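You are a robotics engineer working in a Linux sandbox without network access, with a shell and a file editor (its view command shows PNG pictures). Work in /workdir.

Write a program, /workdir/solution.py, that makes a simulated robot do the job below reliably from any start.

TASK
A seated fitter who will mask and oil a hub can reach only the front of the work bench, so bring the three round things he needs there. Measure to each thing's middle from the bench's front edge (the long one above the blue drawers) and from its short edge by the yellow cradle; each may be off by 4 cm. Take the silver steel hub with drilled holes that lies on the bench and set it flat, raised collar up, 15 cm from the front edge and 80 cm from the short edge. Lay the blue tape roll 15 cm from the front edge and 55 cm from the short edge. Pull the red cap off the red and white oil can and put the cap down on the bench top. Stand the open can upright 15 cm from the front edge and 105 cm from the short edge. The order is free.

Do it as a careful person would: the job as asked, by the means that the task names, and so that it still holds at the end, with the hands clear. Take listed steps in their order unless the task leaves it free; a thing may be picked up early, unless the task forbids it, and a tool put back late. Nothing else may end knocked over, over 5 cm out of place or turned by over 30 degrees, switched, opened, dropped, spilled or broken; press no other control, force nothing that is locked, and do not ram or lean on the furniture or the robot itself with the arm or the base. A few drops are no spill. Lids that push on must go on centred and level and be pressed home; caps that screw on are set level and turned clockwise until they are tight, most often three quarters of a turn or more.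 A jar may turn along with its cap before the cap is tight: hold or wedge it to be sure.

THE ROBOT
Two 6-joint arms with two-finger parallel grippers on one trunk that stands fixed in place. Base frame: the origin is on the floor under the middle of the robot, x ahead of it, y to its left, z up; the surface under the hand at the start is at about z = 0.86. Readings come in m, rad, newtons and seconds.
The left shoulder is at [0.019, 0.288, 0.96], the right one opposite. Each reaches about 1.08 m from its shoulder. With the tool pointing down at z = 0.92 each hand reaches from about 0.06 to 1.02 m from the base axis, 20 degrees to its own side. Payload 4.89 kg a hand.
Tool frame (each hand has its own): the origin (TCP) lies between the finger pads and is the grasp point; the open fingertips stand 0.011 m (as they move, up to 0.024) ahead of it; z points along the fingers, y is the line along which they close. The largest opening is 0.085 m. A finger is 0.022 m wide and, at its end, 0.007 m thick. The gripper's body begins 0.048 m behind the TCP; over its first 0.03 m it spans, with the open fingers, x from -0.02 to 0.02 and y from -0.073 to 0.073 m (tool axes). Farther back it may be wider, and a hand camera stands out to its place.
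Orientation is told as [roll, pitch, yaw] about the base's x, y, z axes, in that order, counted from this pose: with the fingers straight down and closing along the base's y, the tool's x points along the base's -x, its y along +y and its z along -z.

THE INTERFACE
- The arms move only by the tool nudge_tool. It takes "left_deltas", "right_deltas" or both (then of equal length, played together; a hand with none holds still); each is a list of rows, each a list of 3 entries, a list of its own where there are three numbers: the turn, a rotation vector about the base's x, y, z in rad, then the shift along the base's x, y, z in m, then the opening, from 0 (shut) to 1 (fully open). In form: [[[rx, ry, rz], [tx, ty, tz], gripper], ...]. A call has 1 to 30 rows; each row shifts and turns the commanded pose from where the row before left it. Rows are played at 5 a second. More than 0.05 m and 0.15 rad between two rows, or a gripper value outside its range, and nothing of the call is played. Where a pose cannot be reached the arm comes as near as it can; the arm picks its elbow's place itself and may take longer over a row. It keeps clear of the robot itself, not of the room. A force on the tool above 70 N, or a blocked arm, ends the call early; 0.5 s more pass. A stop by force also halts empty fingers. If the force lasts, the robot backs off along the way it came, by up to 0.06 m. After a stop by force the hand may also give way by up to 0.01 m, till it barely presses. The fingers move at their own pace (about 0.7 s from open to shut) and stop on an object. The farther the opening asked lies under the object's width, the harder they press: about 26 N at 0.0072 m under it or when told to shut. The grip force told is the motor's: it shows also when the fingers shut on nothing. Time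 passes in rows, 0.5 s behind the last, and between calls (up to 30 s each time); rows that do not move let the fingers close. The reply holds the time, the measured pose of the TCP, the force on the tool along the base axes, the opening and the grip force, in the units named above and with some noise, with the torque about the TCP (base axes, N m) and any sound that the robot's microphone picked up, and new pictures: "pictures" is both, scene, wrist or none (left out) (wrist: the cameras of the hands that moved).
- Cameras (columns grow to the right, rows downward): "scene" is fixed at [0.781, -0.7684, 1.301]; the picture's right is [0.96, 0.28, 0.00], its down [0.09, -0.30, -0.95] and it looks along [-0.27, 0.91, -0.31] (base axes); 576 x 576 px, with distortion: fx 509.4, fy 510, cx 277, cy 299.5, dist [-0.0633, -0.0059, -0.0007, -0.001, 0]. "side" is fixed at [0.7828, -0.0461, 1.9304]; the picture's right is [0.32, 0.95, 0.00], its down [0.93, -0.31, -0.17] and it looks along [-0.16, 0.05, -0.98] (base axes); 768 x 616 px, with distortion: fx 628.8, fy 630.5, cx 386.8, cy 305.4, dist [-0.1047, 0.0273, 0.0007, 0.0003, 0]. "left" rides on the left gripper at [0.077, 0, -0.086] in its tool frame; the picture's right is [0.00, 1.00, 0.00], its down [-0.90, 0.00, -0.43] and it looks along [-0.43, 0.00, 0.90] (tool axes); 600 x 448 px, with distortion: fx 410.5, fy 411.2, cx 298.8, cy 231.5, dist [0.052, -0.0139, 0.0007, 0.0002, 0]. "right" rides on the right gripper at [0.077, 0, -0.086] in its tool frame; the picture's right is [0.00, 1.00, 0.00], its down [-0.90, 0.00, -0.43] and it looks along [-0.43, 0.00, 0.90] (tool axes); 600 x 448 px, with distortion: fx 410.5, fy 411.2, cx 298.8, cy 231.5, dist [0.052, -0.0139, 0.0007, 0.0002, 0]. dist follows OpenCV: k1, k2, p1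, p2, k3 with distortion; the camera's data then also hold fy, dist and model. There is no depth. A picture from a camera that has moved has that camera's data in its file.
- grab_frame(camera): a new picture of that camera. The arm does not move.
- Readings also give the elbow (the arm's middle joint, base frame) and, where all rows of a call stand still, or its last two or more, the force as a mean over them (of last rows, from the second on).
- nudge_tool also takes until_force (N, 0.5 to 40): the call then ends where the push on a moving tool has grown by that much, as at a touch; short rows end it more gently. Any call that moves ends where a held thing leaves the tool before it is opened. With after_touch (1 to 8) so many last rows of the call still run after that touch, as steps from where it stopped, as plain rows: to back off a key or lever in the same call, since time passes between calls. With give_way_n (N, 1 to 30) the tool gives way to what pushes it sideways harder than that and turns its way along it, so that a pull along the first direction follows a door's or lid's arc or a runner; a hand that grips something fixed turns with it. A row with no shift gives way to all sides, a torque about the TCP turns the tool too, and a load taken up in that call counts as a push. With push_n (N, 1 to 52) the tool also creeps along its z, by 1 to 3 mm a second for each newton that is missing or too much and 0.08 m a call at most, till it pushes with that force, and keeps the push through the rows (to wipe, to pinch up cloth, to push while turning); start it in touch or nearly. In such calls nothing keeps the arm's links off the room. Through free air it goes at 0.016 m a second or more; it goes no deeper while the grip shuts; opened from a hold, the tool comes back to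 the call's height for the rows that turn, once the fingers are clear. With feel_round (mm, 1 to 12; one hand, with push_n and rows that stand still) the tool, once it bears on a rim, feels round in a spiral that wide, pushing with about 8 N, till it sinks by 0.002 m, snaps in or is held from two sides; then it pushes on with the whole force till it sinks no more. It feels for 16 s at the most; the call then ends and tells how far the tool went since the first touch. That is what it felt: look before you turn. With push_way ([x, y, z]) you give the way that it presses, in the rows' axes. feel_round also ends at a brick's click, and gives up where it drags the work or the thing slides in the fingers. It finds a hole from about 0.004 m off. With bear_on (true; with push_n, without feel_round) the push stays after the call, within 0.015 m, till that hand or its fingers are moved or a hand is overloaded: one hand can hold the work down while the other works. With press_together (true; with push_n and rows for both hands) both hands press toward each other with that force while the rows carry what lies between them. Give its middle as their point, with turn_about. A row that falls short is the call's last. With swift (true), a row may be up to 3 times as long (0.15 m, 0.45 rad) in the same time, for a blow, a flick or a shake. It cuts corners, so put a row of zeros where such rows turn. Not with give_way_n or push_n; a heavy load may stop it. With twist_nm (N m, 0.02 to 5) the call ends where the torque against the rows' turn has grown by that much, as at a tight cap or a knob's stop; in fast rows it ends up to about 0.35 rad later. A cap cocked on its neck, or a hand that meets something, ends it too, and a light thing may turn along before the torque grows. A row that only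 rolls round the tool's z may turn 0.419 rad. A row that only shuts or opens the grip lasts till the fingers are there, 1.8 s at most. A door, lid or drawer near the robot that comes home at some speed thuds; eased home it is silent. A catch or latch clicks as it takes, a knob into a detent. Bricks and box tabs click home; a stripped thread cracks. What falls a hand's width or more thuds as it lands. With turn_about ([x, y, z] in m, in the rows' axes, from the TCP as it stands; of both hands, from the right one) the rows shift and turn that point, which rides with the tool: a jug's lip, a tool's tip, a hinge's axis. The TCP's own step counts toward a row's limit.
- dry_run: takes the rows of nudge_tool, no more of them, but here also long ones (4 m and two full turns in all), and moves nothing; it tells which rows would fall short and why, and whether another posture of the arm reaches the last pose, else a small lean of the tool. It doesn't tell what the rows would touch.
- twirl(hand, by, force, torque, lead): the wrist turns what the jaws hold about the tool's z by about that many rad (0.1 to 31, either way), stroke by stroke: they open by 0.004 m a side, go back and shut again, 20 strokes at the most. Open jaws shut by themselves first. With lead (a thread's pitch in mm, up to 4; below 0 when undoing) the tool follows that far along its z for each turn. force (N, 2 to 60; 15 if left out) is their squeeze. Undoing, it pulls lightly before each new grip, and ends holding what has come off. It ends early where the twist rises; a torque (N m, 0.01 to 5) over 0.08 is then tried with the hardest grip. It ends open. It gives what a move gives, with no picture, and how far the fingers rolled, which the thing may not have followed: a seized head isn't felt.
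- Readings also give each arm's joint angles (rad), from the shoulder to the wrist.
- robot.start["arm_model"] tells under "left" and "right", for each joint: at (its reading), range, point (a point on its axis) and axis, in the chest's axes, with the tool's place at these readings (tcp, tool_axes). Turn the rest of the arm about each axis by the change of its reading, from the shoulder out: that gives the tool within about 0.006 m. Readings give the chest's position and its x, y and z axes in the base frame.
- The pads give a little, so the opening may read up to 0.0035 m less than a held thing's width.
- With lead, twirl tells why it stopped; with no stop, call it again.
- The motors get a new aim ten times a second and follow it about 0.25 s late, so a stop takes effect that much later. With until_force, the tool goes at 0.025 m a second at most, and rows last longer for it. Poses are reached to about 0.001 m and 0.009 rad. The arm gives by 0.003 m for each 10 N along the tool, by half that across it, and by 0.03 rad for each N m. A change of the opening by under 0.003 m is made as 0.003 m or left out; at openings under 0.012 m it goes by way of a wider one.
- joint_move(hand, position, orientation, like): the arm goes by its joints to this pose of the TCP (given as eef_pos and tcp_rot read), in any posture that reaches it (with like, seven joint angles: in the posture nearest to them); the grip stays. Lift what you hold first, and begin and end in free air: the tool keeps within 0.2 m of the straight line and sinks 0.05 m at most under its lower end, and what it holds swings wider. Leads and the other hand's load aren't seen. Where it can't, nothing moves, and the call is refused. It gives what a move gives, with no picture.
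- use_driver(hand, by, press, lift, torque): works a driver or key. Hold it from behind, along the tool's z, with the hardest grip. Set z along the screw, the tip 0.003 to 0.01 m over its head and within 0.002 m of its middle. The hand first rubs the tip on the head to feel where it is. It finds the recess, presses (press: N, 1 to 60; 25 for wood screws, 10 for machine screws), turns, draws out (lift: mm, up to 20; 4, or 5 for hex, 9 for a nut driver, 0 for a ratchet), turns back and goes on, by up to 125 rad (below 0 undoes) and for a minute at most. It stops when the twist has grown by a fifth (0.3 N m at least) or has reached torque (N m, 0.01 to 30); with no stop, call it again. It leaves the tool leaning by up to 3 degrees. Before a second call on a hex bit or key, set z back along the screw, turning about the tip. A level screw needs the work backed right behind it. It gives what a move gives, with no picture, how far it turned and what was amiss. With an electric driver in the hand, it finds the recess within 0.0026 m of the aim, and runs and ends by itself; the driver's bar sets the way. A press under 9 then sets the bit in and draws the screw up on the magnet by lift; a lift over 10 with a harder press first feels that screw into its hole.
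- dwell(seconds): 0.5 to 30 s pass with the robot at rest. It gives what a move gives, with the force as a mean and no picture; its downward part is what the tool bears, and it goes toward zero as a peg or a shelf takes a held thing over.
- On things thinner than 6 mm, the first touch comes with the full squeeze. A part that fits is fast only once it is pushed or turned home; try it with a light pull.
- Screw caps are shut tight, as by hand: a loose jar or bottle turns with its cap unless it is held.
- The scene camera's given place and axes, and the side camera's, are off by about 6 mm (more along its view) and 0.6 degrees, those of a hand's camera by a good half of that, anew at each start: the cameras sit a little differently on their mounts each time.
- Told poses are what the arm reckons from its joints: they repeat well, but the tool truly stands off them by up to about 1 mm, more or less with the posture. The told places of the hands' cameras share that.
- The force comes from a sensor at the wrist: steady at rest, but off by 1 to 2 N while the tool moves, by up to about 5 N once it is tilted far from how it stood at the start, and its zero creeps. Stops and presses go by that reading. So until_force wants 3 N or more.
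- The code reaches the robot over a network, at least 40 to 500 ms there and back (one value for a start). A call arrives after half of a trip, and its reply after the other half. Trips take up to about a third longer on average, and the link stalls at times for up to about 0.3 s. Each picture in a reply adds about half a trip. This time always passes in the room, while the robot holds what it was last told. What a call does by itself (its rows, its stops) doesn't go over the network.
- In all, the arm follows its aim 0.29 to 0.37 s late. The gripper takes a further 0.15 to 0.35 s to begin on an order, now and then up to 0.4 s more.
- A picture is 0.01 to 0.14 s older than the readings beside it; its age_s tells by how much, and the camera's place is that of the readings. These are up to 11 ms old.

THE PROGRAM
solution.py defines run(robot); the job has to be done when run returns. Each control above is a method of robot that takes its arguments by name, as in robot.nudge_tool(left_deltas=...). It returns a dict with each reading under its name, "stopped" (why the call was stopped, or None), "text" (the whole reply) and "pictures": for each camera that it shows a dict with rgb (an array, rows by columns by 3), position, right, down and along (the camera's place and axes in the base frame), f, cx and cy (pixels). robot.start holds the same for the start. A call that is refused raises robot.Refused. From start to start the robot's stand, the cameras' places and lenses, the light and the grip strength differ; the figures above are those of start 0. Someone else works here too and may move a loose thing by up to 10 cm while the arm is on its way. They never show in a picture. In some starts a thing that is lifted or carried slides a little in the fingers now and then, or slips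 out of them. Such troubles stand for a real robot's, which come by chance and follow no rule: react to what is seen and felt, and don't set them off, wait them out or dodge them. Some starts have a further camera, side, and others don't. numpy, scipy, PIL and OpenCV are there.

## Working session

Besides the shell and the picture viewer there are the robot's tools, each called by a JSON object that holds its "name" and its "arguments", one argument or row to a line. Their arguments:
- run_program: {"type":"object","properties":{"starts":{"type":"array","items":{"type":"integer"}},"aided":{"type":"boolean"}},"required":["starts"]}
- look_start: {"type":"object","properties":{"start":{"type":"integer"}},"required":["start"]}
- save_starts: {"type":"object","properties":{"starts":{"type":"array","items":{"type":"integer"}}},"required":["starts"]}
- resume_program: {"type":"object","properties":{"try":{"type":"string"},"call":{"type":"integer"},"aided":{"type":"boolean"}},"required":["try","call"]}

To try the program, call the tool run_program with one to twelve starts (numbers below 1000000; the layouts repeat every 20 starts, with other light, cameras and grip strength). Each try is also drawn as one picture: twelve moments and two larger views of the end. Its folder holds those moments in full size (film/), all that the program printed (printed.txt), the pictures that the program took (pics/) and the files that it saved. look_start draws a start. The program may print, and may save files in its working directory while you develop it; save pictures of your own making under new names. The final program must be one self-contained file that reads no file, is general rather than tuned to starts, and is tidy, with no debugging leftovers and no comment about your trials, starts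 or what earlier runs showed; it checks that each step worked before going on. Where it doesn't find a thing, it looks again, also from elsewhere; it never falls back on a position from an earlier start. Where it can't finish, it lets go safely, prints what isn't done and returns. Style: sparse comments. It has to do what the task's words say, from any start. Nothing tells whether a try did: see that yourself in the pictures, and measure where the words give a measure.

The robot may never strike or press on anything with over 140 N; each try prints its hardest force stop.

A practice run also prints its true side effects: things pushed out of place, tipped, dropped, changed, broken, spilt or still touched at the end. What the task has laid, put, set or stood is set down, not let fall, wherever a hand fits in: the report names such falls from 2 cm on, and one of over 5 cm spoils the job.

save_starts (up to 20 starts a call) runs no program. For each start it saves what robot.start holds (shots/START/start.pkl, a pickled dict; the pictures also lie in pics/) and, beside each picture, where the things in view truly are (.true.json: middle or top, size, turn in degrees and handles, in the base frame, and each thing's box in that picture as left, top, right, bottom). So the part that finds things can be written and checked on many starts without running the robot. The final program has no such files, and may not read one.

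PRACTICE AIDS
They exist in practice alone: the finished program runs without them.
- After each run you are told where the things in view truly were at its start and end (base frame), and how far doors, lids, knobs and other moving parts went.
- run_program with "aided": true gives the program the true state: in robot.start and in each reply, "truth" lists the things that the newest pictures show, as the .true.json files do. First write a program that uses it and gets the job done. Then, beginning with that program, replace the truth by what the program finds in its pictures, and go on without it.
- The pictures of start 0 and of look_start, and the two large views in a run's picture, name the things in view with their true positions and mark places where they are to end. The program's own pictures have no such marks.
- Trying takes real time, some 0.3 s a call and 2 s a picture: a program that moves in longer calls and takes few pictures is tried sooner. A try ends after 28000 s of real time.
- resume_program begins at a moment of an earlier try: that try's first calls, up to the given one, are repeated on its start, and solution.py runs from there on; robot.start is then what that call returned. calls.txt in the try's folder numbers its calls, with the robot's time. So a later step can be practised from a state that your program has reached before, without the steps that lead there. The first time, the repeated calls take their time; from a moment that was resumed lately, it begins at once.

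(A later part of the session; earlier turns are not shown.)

{"name": "run_program", "arguments": {
  "starts": [0,4,25,15],
  "aided": true
}}

```text
start 0: the program ran to its end; ended at 335 s after 165 calls; force stops 0; side effects: none; picture: runs/007_start0/film.png
truly, at the start (base frame, m): drilled steel hub middle [0.82, 0.06, 0.877], turned -90.0 degrees; work bench top [0.84, -0.25, 0.86], turned -90.0 degrees; masking tape middle [0.88, 0.32, 0.872], turned -90.0 degrees; penetrating oil can middle [0.83, -0.18, 0.941], turned -90.0 degrees
truly, at the end (base frame, m): drilled steel hub middle [0.568, 0.016, 0.877], turned -90.0 degrees; work bench top [0.84, -0.25, 0.86], turned -90.0 degrees; masking tape middle [0.569, 0.267, 0.872], turned -90.0 degrees; penetrating oil can middle [0.567, -0.234, 0.941], turned -92.0 degrees; lid middle [0.67, -0.289, 0.883], turned 20.0 degrees
truly, parts that move: left bench drawer slides from 0 (shut) to 340 (open) mm: 0 at the start, 0 to 0 on the way, 0 at the end; small spray bottle trigger turns from 0 (shut) to 20 (open) degrees: -0 at the start, -0 to -0 on the way, -0 at the end; feeder index button slides from 0 (shut) to 4 (open) mm: -0 at the start, -0 to -0 on the way, -0 at the end
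Setback: the can slid down in the fingers
Setback: the cap slipped or met something
All done.

start 4: the program ran to its end; ended at 264 s after 138 calls; force stops 0; side effects: none; picture: runs/007_start4/film.png
truly, at the start (base frame, m): drilled steel hub middle [0.82, -0.04, 0.877], turned -90.0 degrees; work bench top [0.84, -0.35, 0.86], turned -90.0 degrees; masking tape middle [0.88, 0.22, 0.872], turned -90.0 degrees; penetrating oil can middle [0.83, -0.28, 0.941], turned -90.0 degrees; lid middle [0.83, -0.28, 1.013], turned -90.0 degrees
truly, at the end (base frame, m): drilled steel hub middle [0.572, -0.083, 0.877], turned -90.0 degrees; work bench top [0.84, -0.35, 0.86], turned -90.0 degrees; masking tape middle [0.572, 0.168, 0.872], turned -91.0 degrees; penetrating oil can middle [0.573, -0.333, 0.941], turned -90.0 degrees; lid middle [0.702, -0.274, 0.883], turned -91.0 degrees
truly, parts that move: left bench drawer slides from 0 (shut) to 340 (open) mm: 0 at the start, 0 to 0 on the way, 0 at the end; small spray bottle trigger turns from 0 (shut) to 20 (open) degrees: -0 at the start, -0 to -0 on the way, -0 at the end
All done.

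start 25: the program ran to its end; ended at 450 s after 211 calls; force stops 0; side effects: none; picture: runs/007_start25/film.png
truly, at the start (base frame, m): drilled steel hub middle [0.82, 0.01, 0.877], turned -90.0 degrees; work bench top [0.84, -0.3, 0.86], turned -90.0 degrees; masking tape middle [0.88, 0.27, 0.872], turned -90.0 degrees; penetrating oil can middle [0.83, -0.23, 0.941], turned -90.0 degrees; lid middle [0.83, -0.23, 1.013], turned -90.0 degrees
truly, at the end (base frame, m): drilled steel hub middle [0.569, -0.031, 0.877], turned -90.0 degrees; work bench top [0.84, -0.3, 0.86], turned -90.0 degrees; masking tape middle [0.569, 0.22, 0.872], turned -90.0 degrees; penetrating oil can middle [0.569, -0.281, 0.941], turned -90.0 degrees; lid middle [0.708, -0.259, 0.883], turned -90.0 degrees
truly, parts that move: left bench drawer slides from 0 (shut) to 340 (open) mm: 0 at the start, 0 to 0 on the way, 0 at the end; small spray bottle trigger turns from 0 (shut) to 20 (open) degrees: -0 at the start, -0 to -0 on the way, -0 at the end; right bench drawer slides from 0 (shut) to 340 (open) mm: 0 at the start, 0 to 0 on the way, 0 at the end
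Setback: the can slid down in the fingers
Setback: the can slid down in the fingers
Setback: the can slid down in the fingers
All done.

start 15: the program ran to its end; ended at 303 s after 143 calls; force stops 0; side effects: none; picture: runs/007_start15/film.png
truly, at the start (base frame, m): drilled steel hub middle [0.82, 0.01, 0.877], turned -90.0 degrees; work bench top [0.84, -0.3, 0.86], turned -90.0 degrees; masking tape middle [0.88, 0.27, 0.872], turned -90.0 degrees; penetrating oil can middle [0.83, -0.23, 0.941], turned -90.0 degrees; lid middle [0.83, -0.23, 1.013], turned -90.0 degrees
truly, at the end (base frame, m): drilled steel hub middle [0.57, -0.035, 0.877], turned -90.0 degrees; work bench top [0.84, -0.3, 0.86], turned -90.0 degrees; masking tape middle [0.572, 0.216, 0.872], turned -92.0 degrees; penetrating oil can middle [0.569, -0.286, 0.941], turned -90.0 degrees; lid middle [0.709, -0.261, 0.883], turned -90.0 degrees
truly, parts that move: left bench drawer slides from 0 (shut) to 340 (open) mm: 0 at the start, 0 to 0 on the way, 0 at the end; small spray bottle trigger turns from 0 (shut) to 20 (open) degrees: -0 at the start, -0 to -0 on the way, -0 at the end; feeder index button slides from 0 (shut) to 4 (open) mm: -0 at the start, -0 to -0 on the way, -0 at the end
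All done.
```

```bash
cd /workdir; grep -E "can<|_can|cap|TRUE|let_go" runs/007_start0/log.txt | grep -v -E "park|rise" | cut -c1-190 | sed -n '12,26p;48,80p'; echo; grep -E "carry_can|steady_force<grip_can|TRUE pen|set_down<let_go" runs/007_start25/log.txt | cut -c1-170
```

```text
41 84.5 grip_can<move_can<finish  r [0.7366 -0.1637 0.9575] F[0.7 1.7 -1.7] o0.0852/0 
42 84.5 look<grip_can<move_can right  
      find_can_foot [ 0.8338 -0.181 ]
43 85.9 grip_can<move_can<finish  r [0.7698 -0.1698 0.9431] F[1.5 2.0 -1.4] o0.0852/0 
44 85.9 look<grip_can<move_can right  
      find_can_foot [ 0.8331 -0.1812]
45 91.1 feel<grip_can<move_can  r [0.8332 -0.1811 0.9419] F[1.2 1.9 -2.1] o0.0852/0 
46 92.2 steady_force<grip_can<move_can  l [0.4401 0.3572 1.1997] F[-0.3 -0.1 0.1] o0.0500/0 | r [0.8332 -0.1811 0.942] F[0.9 1.9 -2.3] o0.0852/0 
47 94.6 set_opening<grip_can<move_can  r [0.8331 -0.181 0.9419] F[1.3 1.6 -2.3] o0.0648/26 
   TRUE penetrating oil can [0.83, -0.18, 0.959] -90.0 0
   TRUE lid [0.83, -0.18, 1.031] -90.0 0
48 96.4 carry<carry_can<move_can  r [0.8334 -0.181 0.9599] F[1.0 0.8 -5.9] o0.0648/25 
   TRUE penetrating oil can [0.786, -0.189, 0.959] -90.0 0
   TRUE lid [0.786, -0.189, 1.031] -90.0 0
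49 98.2 carry<carry_can<move_can  r [0.7892 -0.1899 0.9598] F[1.9 1.8 -4.7] o0.0648/26 
71 141.1 feel<grip_can<move_can  r [0.754 -0.2011 0.9424] F[0.9 1.5 -1.8] o0.0852/0 
72 142.3 steady_force<grip_can<move_can  l [0.4401 0.3572 1.1997] F[-0.2 0.1 -0.3] o0.0500/0 | r [0.754 -0.2011 0.9424] F[1.1 1.6 -1.5] o0.0852/0 
73 144.7 set_opening<grip_can<move_can  r [0.7539 -0.2011 0.9425] F[0.9 1.6 -1.4] o0.0648/25 
   TRUE penetrating oil can [0.753, -0.201, 0.946] -92.0 0
   TRUE lid [0.753, -0.201, 1.018] -92.0 0
74 146.4 carry<carry_can<move_can  r [0.7545 -0.2007 0.9598] F[1.6 2.3 -5.5] o0.0648/26 
   TRUE penetrating oil can [0.706, -0.21, 0.947] -92.0 0
   TRUE lid [0.706, -0.21, 1.019] -92.0 0
75 148.2 carry<carry_can<move_can  r [0.7075 -0.2098 0.9606] F[1.9 1.8 -4.9] o0.0648/26 
76 149.3 steady_force<carry_can<move_can  l [0.4402 0.3572 1.1997] F[-0.5 0.6 -0.2] o0.0500/0 | r [0.7077 -0.2097 0.9605] F[1.6 2.2 -4.8] o0.0648/25 
   TRUE penetrating oil can [0.659, -0.217, 0.947] -92.0 0
   TRUE lid [0.659, -0.217, 1.019] -92.0 0
77 151.1 carry<carry_can<move_can  r [0.6607 -0.2173 0.9606] F[2.4 1.5 -5.1] o0.0648/26 
78 152.2 steady_force<carry_can<move_can  l [0.4402 0.3572 1.1997] F[-0.3 0.3 -0.2] o0.0500/0 | r [0.6609 -0.2174 0.9605] F[2.3 1.3 -5.4] o0.0648/26 
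   TRUE penetrating oil can [0.613, -0.225, 0.946] -92.0 0
   TRUE lid [0.613, -0.226, 1.018] -92.0 0
79 154.0 carry<carry_can<move_can  r [0.6144 -0.2257 0.9601] F[2.6 2.1 -5.3] o0.0648/26 
80 155.1 steady_force<carry_can<move_can  l [0.4402 0.3572 1.1997] F[-0.3 0.5 0.1] o0.0500/0 | r [0.6145 -0.2256 0.9601] F[2.7 1.9 -5.5] o0.0648/26 
   TRUE penetrating oil can [0.566, -0.233, 0.946] -92.0 0
   TRUE lid [0.566, -0.233, 1.018] -92.0 0
81 156.9 carry<carry_can<move_can  r [0.5678 -0.2334 0.9597] F[2.3 1.7 -4.8] o0.0648/26 
82 158.0 steady_force<carry_can<move_can  l [0.4402 0.3572 1.1997] F[-0.4 0.4 -0.1] o0.0500/0 | r [0.5678 -0.2334 0.9602] F[2.2 1.9 -4.9] o0.0648/26 
   TRUE penetrating oil can [0.566, -0.233, 0.941] -92.0 0
   TRUE lid [0.566, -0.233, 1.013] -92.0 0
83 160.0 feel<set_down<carry_can  r [0.5679 -0.2336 0.9544] F[0.8 1.4 -1.2] o0.0648/26 row 7 (right hand): the force on the tool changed b
84 161.5 feel<set_down<carry_can  r [0.5679 -0.2336 0.9544] F[1.3 1.9 -0.9] o0.0648/26 row 4 (right hand): the force on the tool changed b
85 166.3 travel<pull_cap<move_can  l [0.5373 -0.1944 1.1192] F[-1.0 1.2 -1.0] o0.0852/0 
86 167.3 travel<pull_cap<move_can  l [0.5374 -0.1943 1.1156] F[-0.2 0.9 -0.6] o0.0852/0 
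87 167.3 look<pull_cap<move_can left  
      find_seated_cap [ 0.5647 -0.2324]
88 168.7 travel<pull_cap<move_can  l [0.5645 -0.2325 1.1192] F[-0.7 1.4 -0.5] o0.0852/0 
89 169.8 travel<pull_cap<move_can  l [0.5644 -0.2323 1.0706] F[-0.3 1.1 -0.7] o0.0852/0 
90 169.8 look<pull_cap<move_can left  

46 101.0 steady_force<grip_can<move_can  l [0.4402 0.3563 1.2003] F[-0.1 0.2 -0.5] o0.0509/0 | r [0.8315 -0.2292 0.9428] F[0.8 -4.6 4.4] o0.0851/0 
   TRUE penetrating oil can [0.83, -0.23, 0.959] -90.0 0
48 105.6 carry<carry_can<move_can  r [0.8316 -0.2298 0.9609] F[1.7 -4.7 0.6] o0.0648/22 
   TRUE penetrating oil can [0.787, -0.238, 0.959] -90.0 0
49 107.6 carry<carry_can<move_can  r [0.7881 -0.238 0.961] F[1.8 -4.0 1.3] o0.0648/22 
50 108.9 steady_force<carry_can<move_can  l [0.4402 0.3562 1.2003] F[0.0 0.4 -0.1] o0.0509/0 | r [0.7881 -0.2379 0.9609] F[1.8 -4.6 1.4] o0.0648/22 
   TRUE penetrating oil can [0.747, -0.248, 0.941] -90.0 0
51 110.8 carry<carry_can<move_can  r [0.7439 -0.2474 0.962] F[3.1 -3.7 5.1] o0.0648/21 
52 112.0 steady_force<carry_can<move_can  l [0.4401 0.3563 1.2003] F[0.2 -0.2 -0.1] o0.0509/0 | r [0.7439 -0.2474 0.962] F[3.1 -4.0 6.5] o0.0648/22 
53 113.7 feel<set_down<let_go  r [0.7439 -0.2474 0.962] F[2.4 -4.4 5.2] o0.0648/22 row 5 (right hand): the force on the tool changed b
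72 155.1 steady_force<grip_can<move_can  l [0.4402 0.3563 1.2003] F[-0.2 0.5 0.0] o0.0509/0 | r [0.749 -0.2479 0.9429] F[1.5 -4.5 4.1] o0.0851/0 
   TRUE penetrating oil can [0.747, -0.248, 0.959] -90.0 0
74 159.9 carry<carry_can<move_can  r [0.7488 -0.248 0.9607] F[1.8 -4.6 1.2] o0.0648/22 
   TRUE penetrating oil can [0.703, -0.257, 0.959] -90.0 0
75 161.8 carry<carry_can<move_can  r [0.704 -0.2568 0.9613] F[2.2 -4.6 1.4] o0.0648/22 
76 163.0 steady_force<carry_can<move_can  l [0.4402 0.3562 1.2003] F[-0.4 0.7 -0.4] o0.0509/0 | r [0.704 -0.2567 0.961] F[2.0 -4.5 1.0] o0.0648/22 
   TRUE penetrating oil can [0.669, -0.267, 0.941] -89.0 0
77 165.0 carry<carry_can<move_can  r [0.6596 -0.2644 0.9619] F[1.6 -4.3 5.6] o0.0653/22 
78 166.3 steady_force<carry_can<move_can  l [0.4402 0.3563 1.2003] F[0.0 0.4 -0.2] o0.0509/0 | r [0.6595 -0.2645 0.9619] F[2.8 -3.9 4.3] o0.0653/21 
79 167.8 feel<set_down<let_go  r [0.6595 -0.2645 0.9619] F[2.2 -4.4 5.0] o0.0653/22 row 4 (right hand): the force on the tool changed b
98 208.8 steady_force<grip_can<move_can  l [0.4402 0.3563 1.2003] F[-0.1 0.4 0.0] o0.0509/0 | r [0.6706 -0.2662 0.9428] F[1.2 -4.9 4.3] o0.0851/0 
   TRUE penetrating oil can [0.669, -0.266, 0.959] -89.0 0
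100 212.9 carry<carry_can<move_can  r [0.6709 -0.2664 0.9609] F[1.6 -4.9 0.4] o0.0653/22 
   TRUE penetrating oil can [0.635, -0.272, 0.959] -89.0 0
101 214.7 carry<carry_can<move_can  r [0.6366 -0.2713 0.9609] F[1.6 -4.5 1.3] o0.0653/21 
102 215.9 steady_force<carry_can<move_can  l [0.4402 0.3562 1.2003] F[-0.1 0.7 -0.2] o0.0509/0 | r [0.6366 -0.2713 0.9608] F[1.8 -4.6 1.3] o0.0653/22 
   TRUE penetrating oil can [0.61, -0.278, 0.941] -90.0 0
103 217.6 carry<carry_can<move_can  r [0.6034 -0.276 0.9622] F[3.5 -3.9 5.9] o0.0653/22 
104 218.9 steady_force<carry_can<move_can  l [0.4402 0.3563 1.2003] F[-0.1 0.8 0.2] o0.0509/0 | r [0.6033 -0.276 0.9621] F[3.7 -4.1 6.8] o0.0653/22 
105 220.6 feel<set_down<let_go  r [0.6034 -0.276 0.9621] F[3.0 -4.8 6.1] o0.0653/22 row 4 (right hand): the force on the tool changed b
124 261.8 steady_force<grip_can<move_can  l [0.4402 0.3563 1.2003] F[0.3 0.7 -0.2] o0.0509/0 | r [0.6111 -0.2777 0.943] F[1.1 -4.5 4.8] o0.0851/0 
   TRUE penetrating oil can [0.61, -0.278, 0.959] -90.0 0
126 266.6 carry<carry_can<move_can  r [0.6113 -0.2776 0.9611] F[1.2 -4.6 0.9] o0.0648/22 
   TRUE penetrating oil can [0.568, -0.281, 0.959] -90.0 0
127 268.6 carry<carry_can<move_can  r [0.5694 -0.2813 0.9613] F[2.0 -4.6 1.2] o0.0648/22 
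128 269.8 steady_force<carry_can<move_can  l [0.4402 0.3562 1.2003] F[0.5 0.7 -0.3] o0.0509/0 | r [0.5694 -0.2813 0.9609] F[1.8 -4.7 1.2] o0.0648/22 
   TRUE penetrating oil can [0.569, -0.281, 0.941] -90.0 0
129 273.0 feel<set_down<carry_can  r [0.5697 -0.2807 0.9429] F[1.5 -5.1 4.6] o0.0648/22 row 12 (right hand): the force on the tool changed 
130 274.5 feel<set_down<carry_can  r [0.5697 -0.2807 0.9429] F[1.7 -4.7 5.3] o0.0648/22 row 3 (right hand): the force on the tool changed b
151 322.3 feel<set_down<let_go  r [0.5697 -0.2808 0.9429] F[1.5 -4.8 5.3] o0.0648/22 row 4 (right hand): the force on the tool changed b
```

```bash
cd /workdir && cat dev/percep.py
```

```text
"""Bring the tape roll, the opened oil can and the hub to the front of the work bench."""
import cv2
import numpy as np
from scipy.optimize import least_squares
from scipy.spatial.transform import Rotation

NOMINAL_BENCH_Z = 0.86
FROM_FRONT = 0.15
FROM_SHORT = {"tape": 0.55, "hub": 0.80, "can": 1.05}
NEAR_ENOUGH = 0.022
MAX_TRIES = 7

RADIUS = {"tape": 0.056, "hub": 0.095, "can": 0.033, "cap": 0.033}
TAPE_HEIGHT, TAPE_WALL, TAPE_WALL_RADIUS = 0.025, 0.019, 0.047
CAN_WIDTH, CAN_WEIGHT, CAN_GRIP_HEIGHT = 0.065, 3.4, 0.083
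CAP_HEIGHT, CAP_SEAT, CAP_GRIP_HEIGHT, CAP_LEAN = 0.046, 0.130, 0.026, 25
HUB_FLANGE, HUB_WEIGHT, HUB_SQUEEZE, HUB_SAG = 0.014, 30.0, 50.0, 0.009
HUB_STAND_OFF, HUB_HOVER, HUB_HOLD_HEIGHT = 0.113, 0.065, 0.0128
# One quarter of the flange: distance from the middle, angle in degrees, radius.
HUB_HOLES = [(0.066, 0, 0.013), (0.078, 30, 0.006), (0.054, 45, 0.0047), (0.078, 60, 0.006)]

UP = np.array([0.0, 0.0, 1.0])
TOOL_DOWN = np.diag([-1.0, 1.0, -1.0])
FINGERTIP = 0.011
FULL_OPENING = 0.085
HAND_LENGTH, WRIST_LINK, WRIST_OFFSET, MAX_STRETCH = 0.242, 0.1, 0.133, 0.792
TRAVEL_HEIGHT, LIFT = 0.26, 0.018
# The level grip, camera on top, needs the wrist flipped and room in front of the trunk.
SIDE_JOINTS, SIDE_YAW, SIDE_NEAREST_X = [0, 0.3, 0, 1.9, 0.6, -1.3, 0], -10, 0.49


def norm(v):
    return float(np.linalg.norm(v))


def heading(degrees):
    a = np.radians(degrees)
    return np.stack([np.cos(a), np.sin(a)], axis=-1)


def bearing(v):
    return float(np.degrees(np.arctan2(v[1], v[0])))


class View:
    """A picture from a hand camera, with the hand's own fingers masked out."""

    def __init__(self, picture, tcp, tool, opening, mount_error=(0, 0, 0), gains=1.0):
        self.rgb = (np.asarray(picture["rgb"]) * gains).astype(np.float32)
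        self.position = np.array(picture["position"], float) + tool @ mount_error
        self.axes = np.array([picture[k] for k in ("right", "down", "along")], float)
        self.matrix = np.array([[picture["f"], 0, picture["cx"]],
                                [0, picture.get("fy", picture["f"]), picture["cy"]],
                                [0, 0, 1]], float)
        self.dist = np.array(picture.get("dist", np.zeros(5)), float)
        self.clear = np.zeros(self.rgb.shape[:2], np.uint8)
        self.clear[2:-2, 2:-2] = 1
        inner = opening / 2 - 0.004
        tip = 0.03 - 0.16 * opening
        for side in (-1, 1):
            outline = [(inner, tip), (inner + 0.016, tip), (inner, -0.035), (inner + 0.04, -0.035)]
            corners = np.array([[x, side * y, z] for y, z in outline for x in (-0.016, 0.016)])
            pixels = self.pixels(tcp + corners @ tool.T).astype(np.int32)
            cv2.fillConvexPoly(self.clear, cv2.convexHull(pixels), 0)

    def slopes(self, points):
        local = (points - self.position) @ self.axes.T
        return local[..., :2] / np.maximum(local[..., 2:], 1e-3)

    def pixels(self, points):
        x, y = np.moveaxis(np.clip(self.slopes(points), -1.5, 1.5), -1, 0)
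        k1, k2, p1, p2, k3 = self.dist
        r2 = np.minimum(x * x + y * y, 1.5)
        gain = 1 + r2 * (k1 + r2 * (k2 + r2 * k3))
        bent = np.stack([x * gain + 2 * p1 * x * y + p2 * (r2 + 2 * x * x),
                         y * gain + 2 * p2 * x * y + p1 * (r2 + 2 * y * y)], axis=-1)
        return (bent * self.matrix.diagonal()[:2] + self.matrix[:2, 2]).astype(np.float32)

    def unbend(self, pixels):
        pixels = np.asarray(pixels, float).reshape(-1, 1, 2)
        return cv2.undistortPoints(pixels, self.matrix, self.dist)[:, 0]

    def on_plane(self, slope, z):
        ray = np.append(slope, 1) @ self.axes
        return (self.position + ray * (z - self.position[2]) / min(ray[2], -0.05))[:2]

    def sample(self, xy, z):
        """Log colours at a grid of points on a level plane, and where they are valid."""
        pixels = self.pixels(np.dstack([xy, np.full(xy.shape[:2], z)]))
        smooth = cv2.GaussianBlur(np.log(self.rgb + 12), (0, 0), 0.8)
        colours = cv2.remap(smooth, pixels, None, cv2.INTER_LINEAR)
        valid = cv2.remap(self.clear, pixels, None, cv2.INTER_NEAREST)
        return colours, cv2.erode(valid, np.ones((5, 5), np.uint8)).astype(np.float32)

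    def mask(self, colour):
        r, g, b = np.moveaxis(cv2.GaussianBlur(self.rgb, (0, 0), 0.8), -1, 0)
        if colour == "red":
            hit = (r - np.maximum(g, b) > 0.3 * r + 6) & (g - b < 0.25 * (r - b))
        elif colour == "blue":
            hit = (b - r > 0.38 * b + 4) & (b - g > 0.2 * b)
        else:
            hit = (g - b > 0.5 * g + 10) & (g > 0.6 * r) & (g < 1.05 * r)
        return hit.astype(np.uint8) & self.clear

    def blobs(self, colour):
        """Yield each patch's outline, which of its points are true edges, and its solidity."""
        mask = cv2.morphologyEx(self.mask(colour), cv2.MORPH_OPEN, np.ones((3, 3), np.uint8))
        inside = cv2.erode(self.clear, np.ones((5, 5), np.uint8))
        for outline in cv2.findContours(mask, cv2.RETR_EXTERNAL, cv2.CHAIN_APPROX_NONE)[0]:
            area = cv2.contourArea(outline)
            if area > 150:
                free = inside[outline[:, 0, 1], outline[:, 0, 0]] > 0
                yield self.unbend(outline), free, area / cv2.contourArea(cv2.convexHull(outline))


def find_mount_error(picture, tcp, tool, opening):
    """How far the camera sits off its told place (tool axes), from the open fingers' outline."""
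    view = View(picture, tcp, tool, opening)
    level = cv2.GaussianBlur(np.log(view.rgb.mean(axis=-1) + 12), (0, 0), 1.2)
    y, half, margin = opening / 2, 0.0106, 0.0006
    edges = [((0.009, y, FINGERTIP), (-0.009, y, FINGERTIP), (0, -margin, 0)),
             ((half, y + 0.001, FINGERTIP), (half, y + 0.006, FINGERTIP), (margin, 0, 0)),
             ((-half, y, 0.008), (-half, y, -0.012), (0, -margin, 0))]
    steps = np.mgrid[-14:15, -12:13, -16:17].reshape(3, -1).T * 0.001

    def brightness(points):
        pixels = view.pixels(tcp + (points - steps[:, None]) @ tool.T)
        return cv2.remap(level, pixels, None, cv2.INTER_LINEAR, borderMode=cv2.BORDER_REPLICATE)

    contrast = np.zeros(len(steps))
    for start, end, outwards in edges:
        line = np.linspace(start, end, 6)
        for mirror in ([1, 1, 1], [1, -1, 1]):
            rise = brightness((line + outwards) * mirror) - brightness((line - outwards) * mirror)
            contrast += np.sqrt(np.maximum(rise.mean(axis=1), 0))
    return steps[contrast.argmax()] if contrast.max() > 3 else np.zeros(3)


def cylinder(middle, axis, radius, length):
    """Points on both rims."""
    u = np.cross(axis, [1.0, 0, 0] if abs(axis[2]) > 0.7 else UP)
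    u /= norm(u)
    rim = radius * heading(np.arange(0, 360, 6)) @ np.array([u, np.cross(axis, u)])
    return np.vstack([middle + rim + end * length * axis for end in (-0.5, 0.5)])


def fit_outline(view, outline, free, model, guess, ways=None):
    """Fit a convex model to a patch by their extents; gives the parameters and the misfit in m."""
    ways = heading(np.arange(0, 360, 10)) if ways is None else ways
    extents = outline @ ways.T
    seen = free[extents.argmax(axis=0)]
    if seen.sum() < 14:
        return guess, np.inf
    extents, ways = extents.max(axis=0)[seen], ways[seen]

    def misfit(parameters):
        return (view.slopes(model(parameters)) @ ways.T).max(axis=0) - extents

    fit = least_squares(misfit, guess, loss="soft_l1", f_scale=0.005, max_nfev=30)
    depth = abs((model(fit.x).mean(axis=0) - view.position) @ view.axes[2])
    return fit.x, float(np.percentile(np.abs(fit.fun), 85) * max(depth, 0.1))


def best_fit(fits, limit):
    fits = [fit for fit in fits if fit[1] < limit]
    return min(fits, key=lambda fit: fit[1])[0] if fits else None


def find_upright(view, colour, radius, foot_z, height, limit):
    z = foot_z + height / 2

    def model(xy):
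        return cylinder(np.append(xy, z), UP, radius, height)

    return best_fit([fit_outline(view, outline, free, model, view.on_plane(outline.mean(axis=0), z))
                     for outline, free, solidity in view.blobs(colour)
                     if solidity > 0.85 or colour == "blue"], limit)


def find_tape(view, bench_z):
    return find_upright(view, "blue", RADIUS["tape"], bench_z, TAPE_HEIGHT, 0.0045)


def find_seated_cap(view, bench_z):
    return find_upright(view, "red", RADIUS["cap"], bench_z + CAP_SEAT, CAP_HEIGHT - 0.002, 0.003)


def find_loose_cap(view, bench_z):
    return find_upright(view, "red", RADIUS["cap"], bench_z, CAP_HEIGHT - 0.002, 0.0025)


def find_can_foot(view, bench_z):
    """The standing can, by the lower edge of its red band under the white label."""
    def model(xy):
        return cylinder(np.append(xy, bench_z + 0.005), UP, RADIUS["can"] - 0.0005, 0.004)

    fits = []
    for outline, free, solidity in view.blobs("red"):
        guess = view.on_plane(outline.mean(axis=0), bench_z + 0.015)
        foot, above = view.slopes(np.array([[*guess, bench_z], [*guess, bench_z + 0.02]]))
        ways = heading(bearing(foot - above) + np.arange(-75, 76, 10))
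        if solidity < 0.85:
            fits.append(fit_outline(view, outline, free, model, guess, ways))
    return best_fit(fits, 0.0015)


def hub_pattern(turn, cell):
    """Edge normals, dark to bright, of the flange's holes."""
    half = round(0.09 / cell)
    grid = np.dstack(np.mgrid[-half:half + 1, -half:half + 1]) * cell
    pattern = np.zeros(grid.shape, np.float32)
    for distance, angle, radius in HUB_HOLES:
        for quarter in range(0, 360, 90):
            offset = grid - distance * heading(turn + angle + quarter)
            r = np.linalg.norm(offset, axis=-1, keepdims=True) + 1e-9
            pattern += offset / r * np.exp(-0.5 * ((r - radius) / (0.7 * cell)) ** 2)
    return pattern


def find_hub(views, bench_z, cell=0.002):
    """Match the hole pattern in the pictures, flattened onto the flange's plane."""
    middle = np.mean([view.on_plane([0, 0], bench_z) for view in views], axis=0)
    half = round(min(max(view.position[2] for view in views) - bench_z + 0.05, 0.5) / cell)
    grid = middle + np.dstack(np.mgrid[-half:half + 1, -half:half + 1]) * cell
    edges = np.zeros(grid.shape, np.float32)
    seen = np.zeros(grid.shape[:2], np.float32)
    for view in views:
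        colours, valid = view.sample(grid, bench_z + HUB_FLANGE)
        slope = np.dstack(np.gradient(colours.mean(axis=-1)))
        edges += slope * (valid / (np.linalg.norm(slope, axis=-1) + 0.04))[..., None]
        seen += valid
    best, place = 0.34, None
    for turn in range(0, 90, 3):
        pattern = hub_pattern(turn, cell)
        weight = np.linalg.norm(pattern, axis=-1)
        visible = cv2.filter2D(seen, -1, weight, borderType=cv2.BORDER_CONSTANT)
        match = sum(cv2.filter2D(edges[..., k], -1, pattern[..., k], borderType=cv2.BORDER_CONSTANT)
                    for k in (0, 1))
        score = match / (visible + 0.15 * weight.sum())
        if score.max() > best:
            best, place = score.max(), grid[np.unravel_index(score.argmax(), score.shape)]
    return place


def find_edge(view, bench_z, origin, outwards, span, sweep):
    """The straight edge where the bright bench top ends, about square to the bearing outwards.

    Gives points on it. span is the stretch of the edge to use, counted from origin.
    """
    across = np.arange(-0.45, 0.45, 0.002)
    along = np.arange(*span, 0.004)
    best, points = 0.6, None
    for angle in outwards + np.arange(-sweep, sweep + 0.1, 0.5):
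        grid = (origin + across[:, None, None] * heading(angle)
                + along[None, :, None] * heading(angle + 90))
        colours, valid = view.sample(grid, bench_z)
        level = colours.min(axis=-1)
        valid = valid[:-4] * valid[4:]
        if valid.sum() < 1000:
            continue
        bright = level[:-4] > np.percentile(level[:-4][valid > 0], 75) - 0.5
        drop = np.clip((level[:-4] - level[4:]) / 0.25, -1, 4) * valid * bright
        score = (np.minimum(drop, 1) + 0.05 * drop).sum(axis=1) / np.maximum(valid.sum(axis=1), 0.5 * len(along))
        row = score.argmax()
        if score[row] > best:
            best, points = score[row], grid[row + 2][drop[row] > 0.5]
    return points
```

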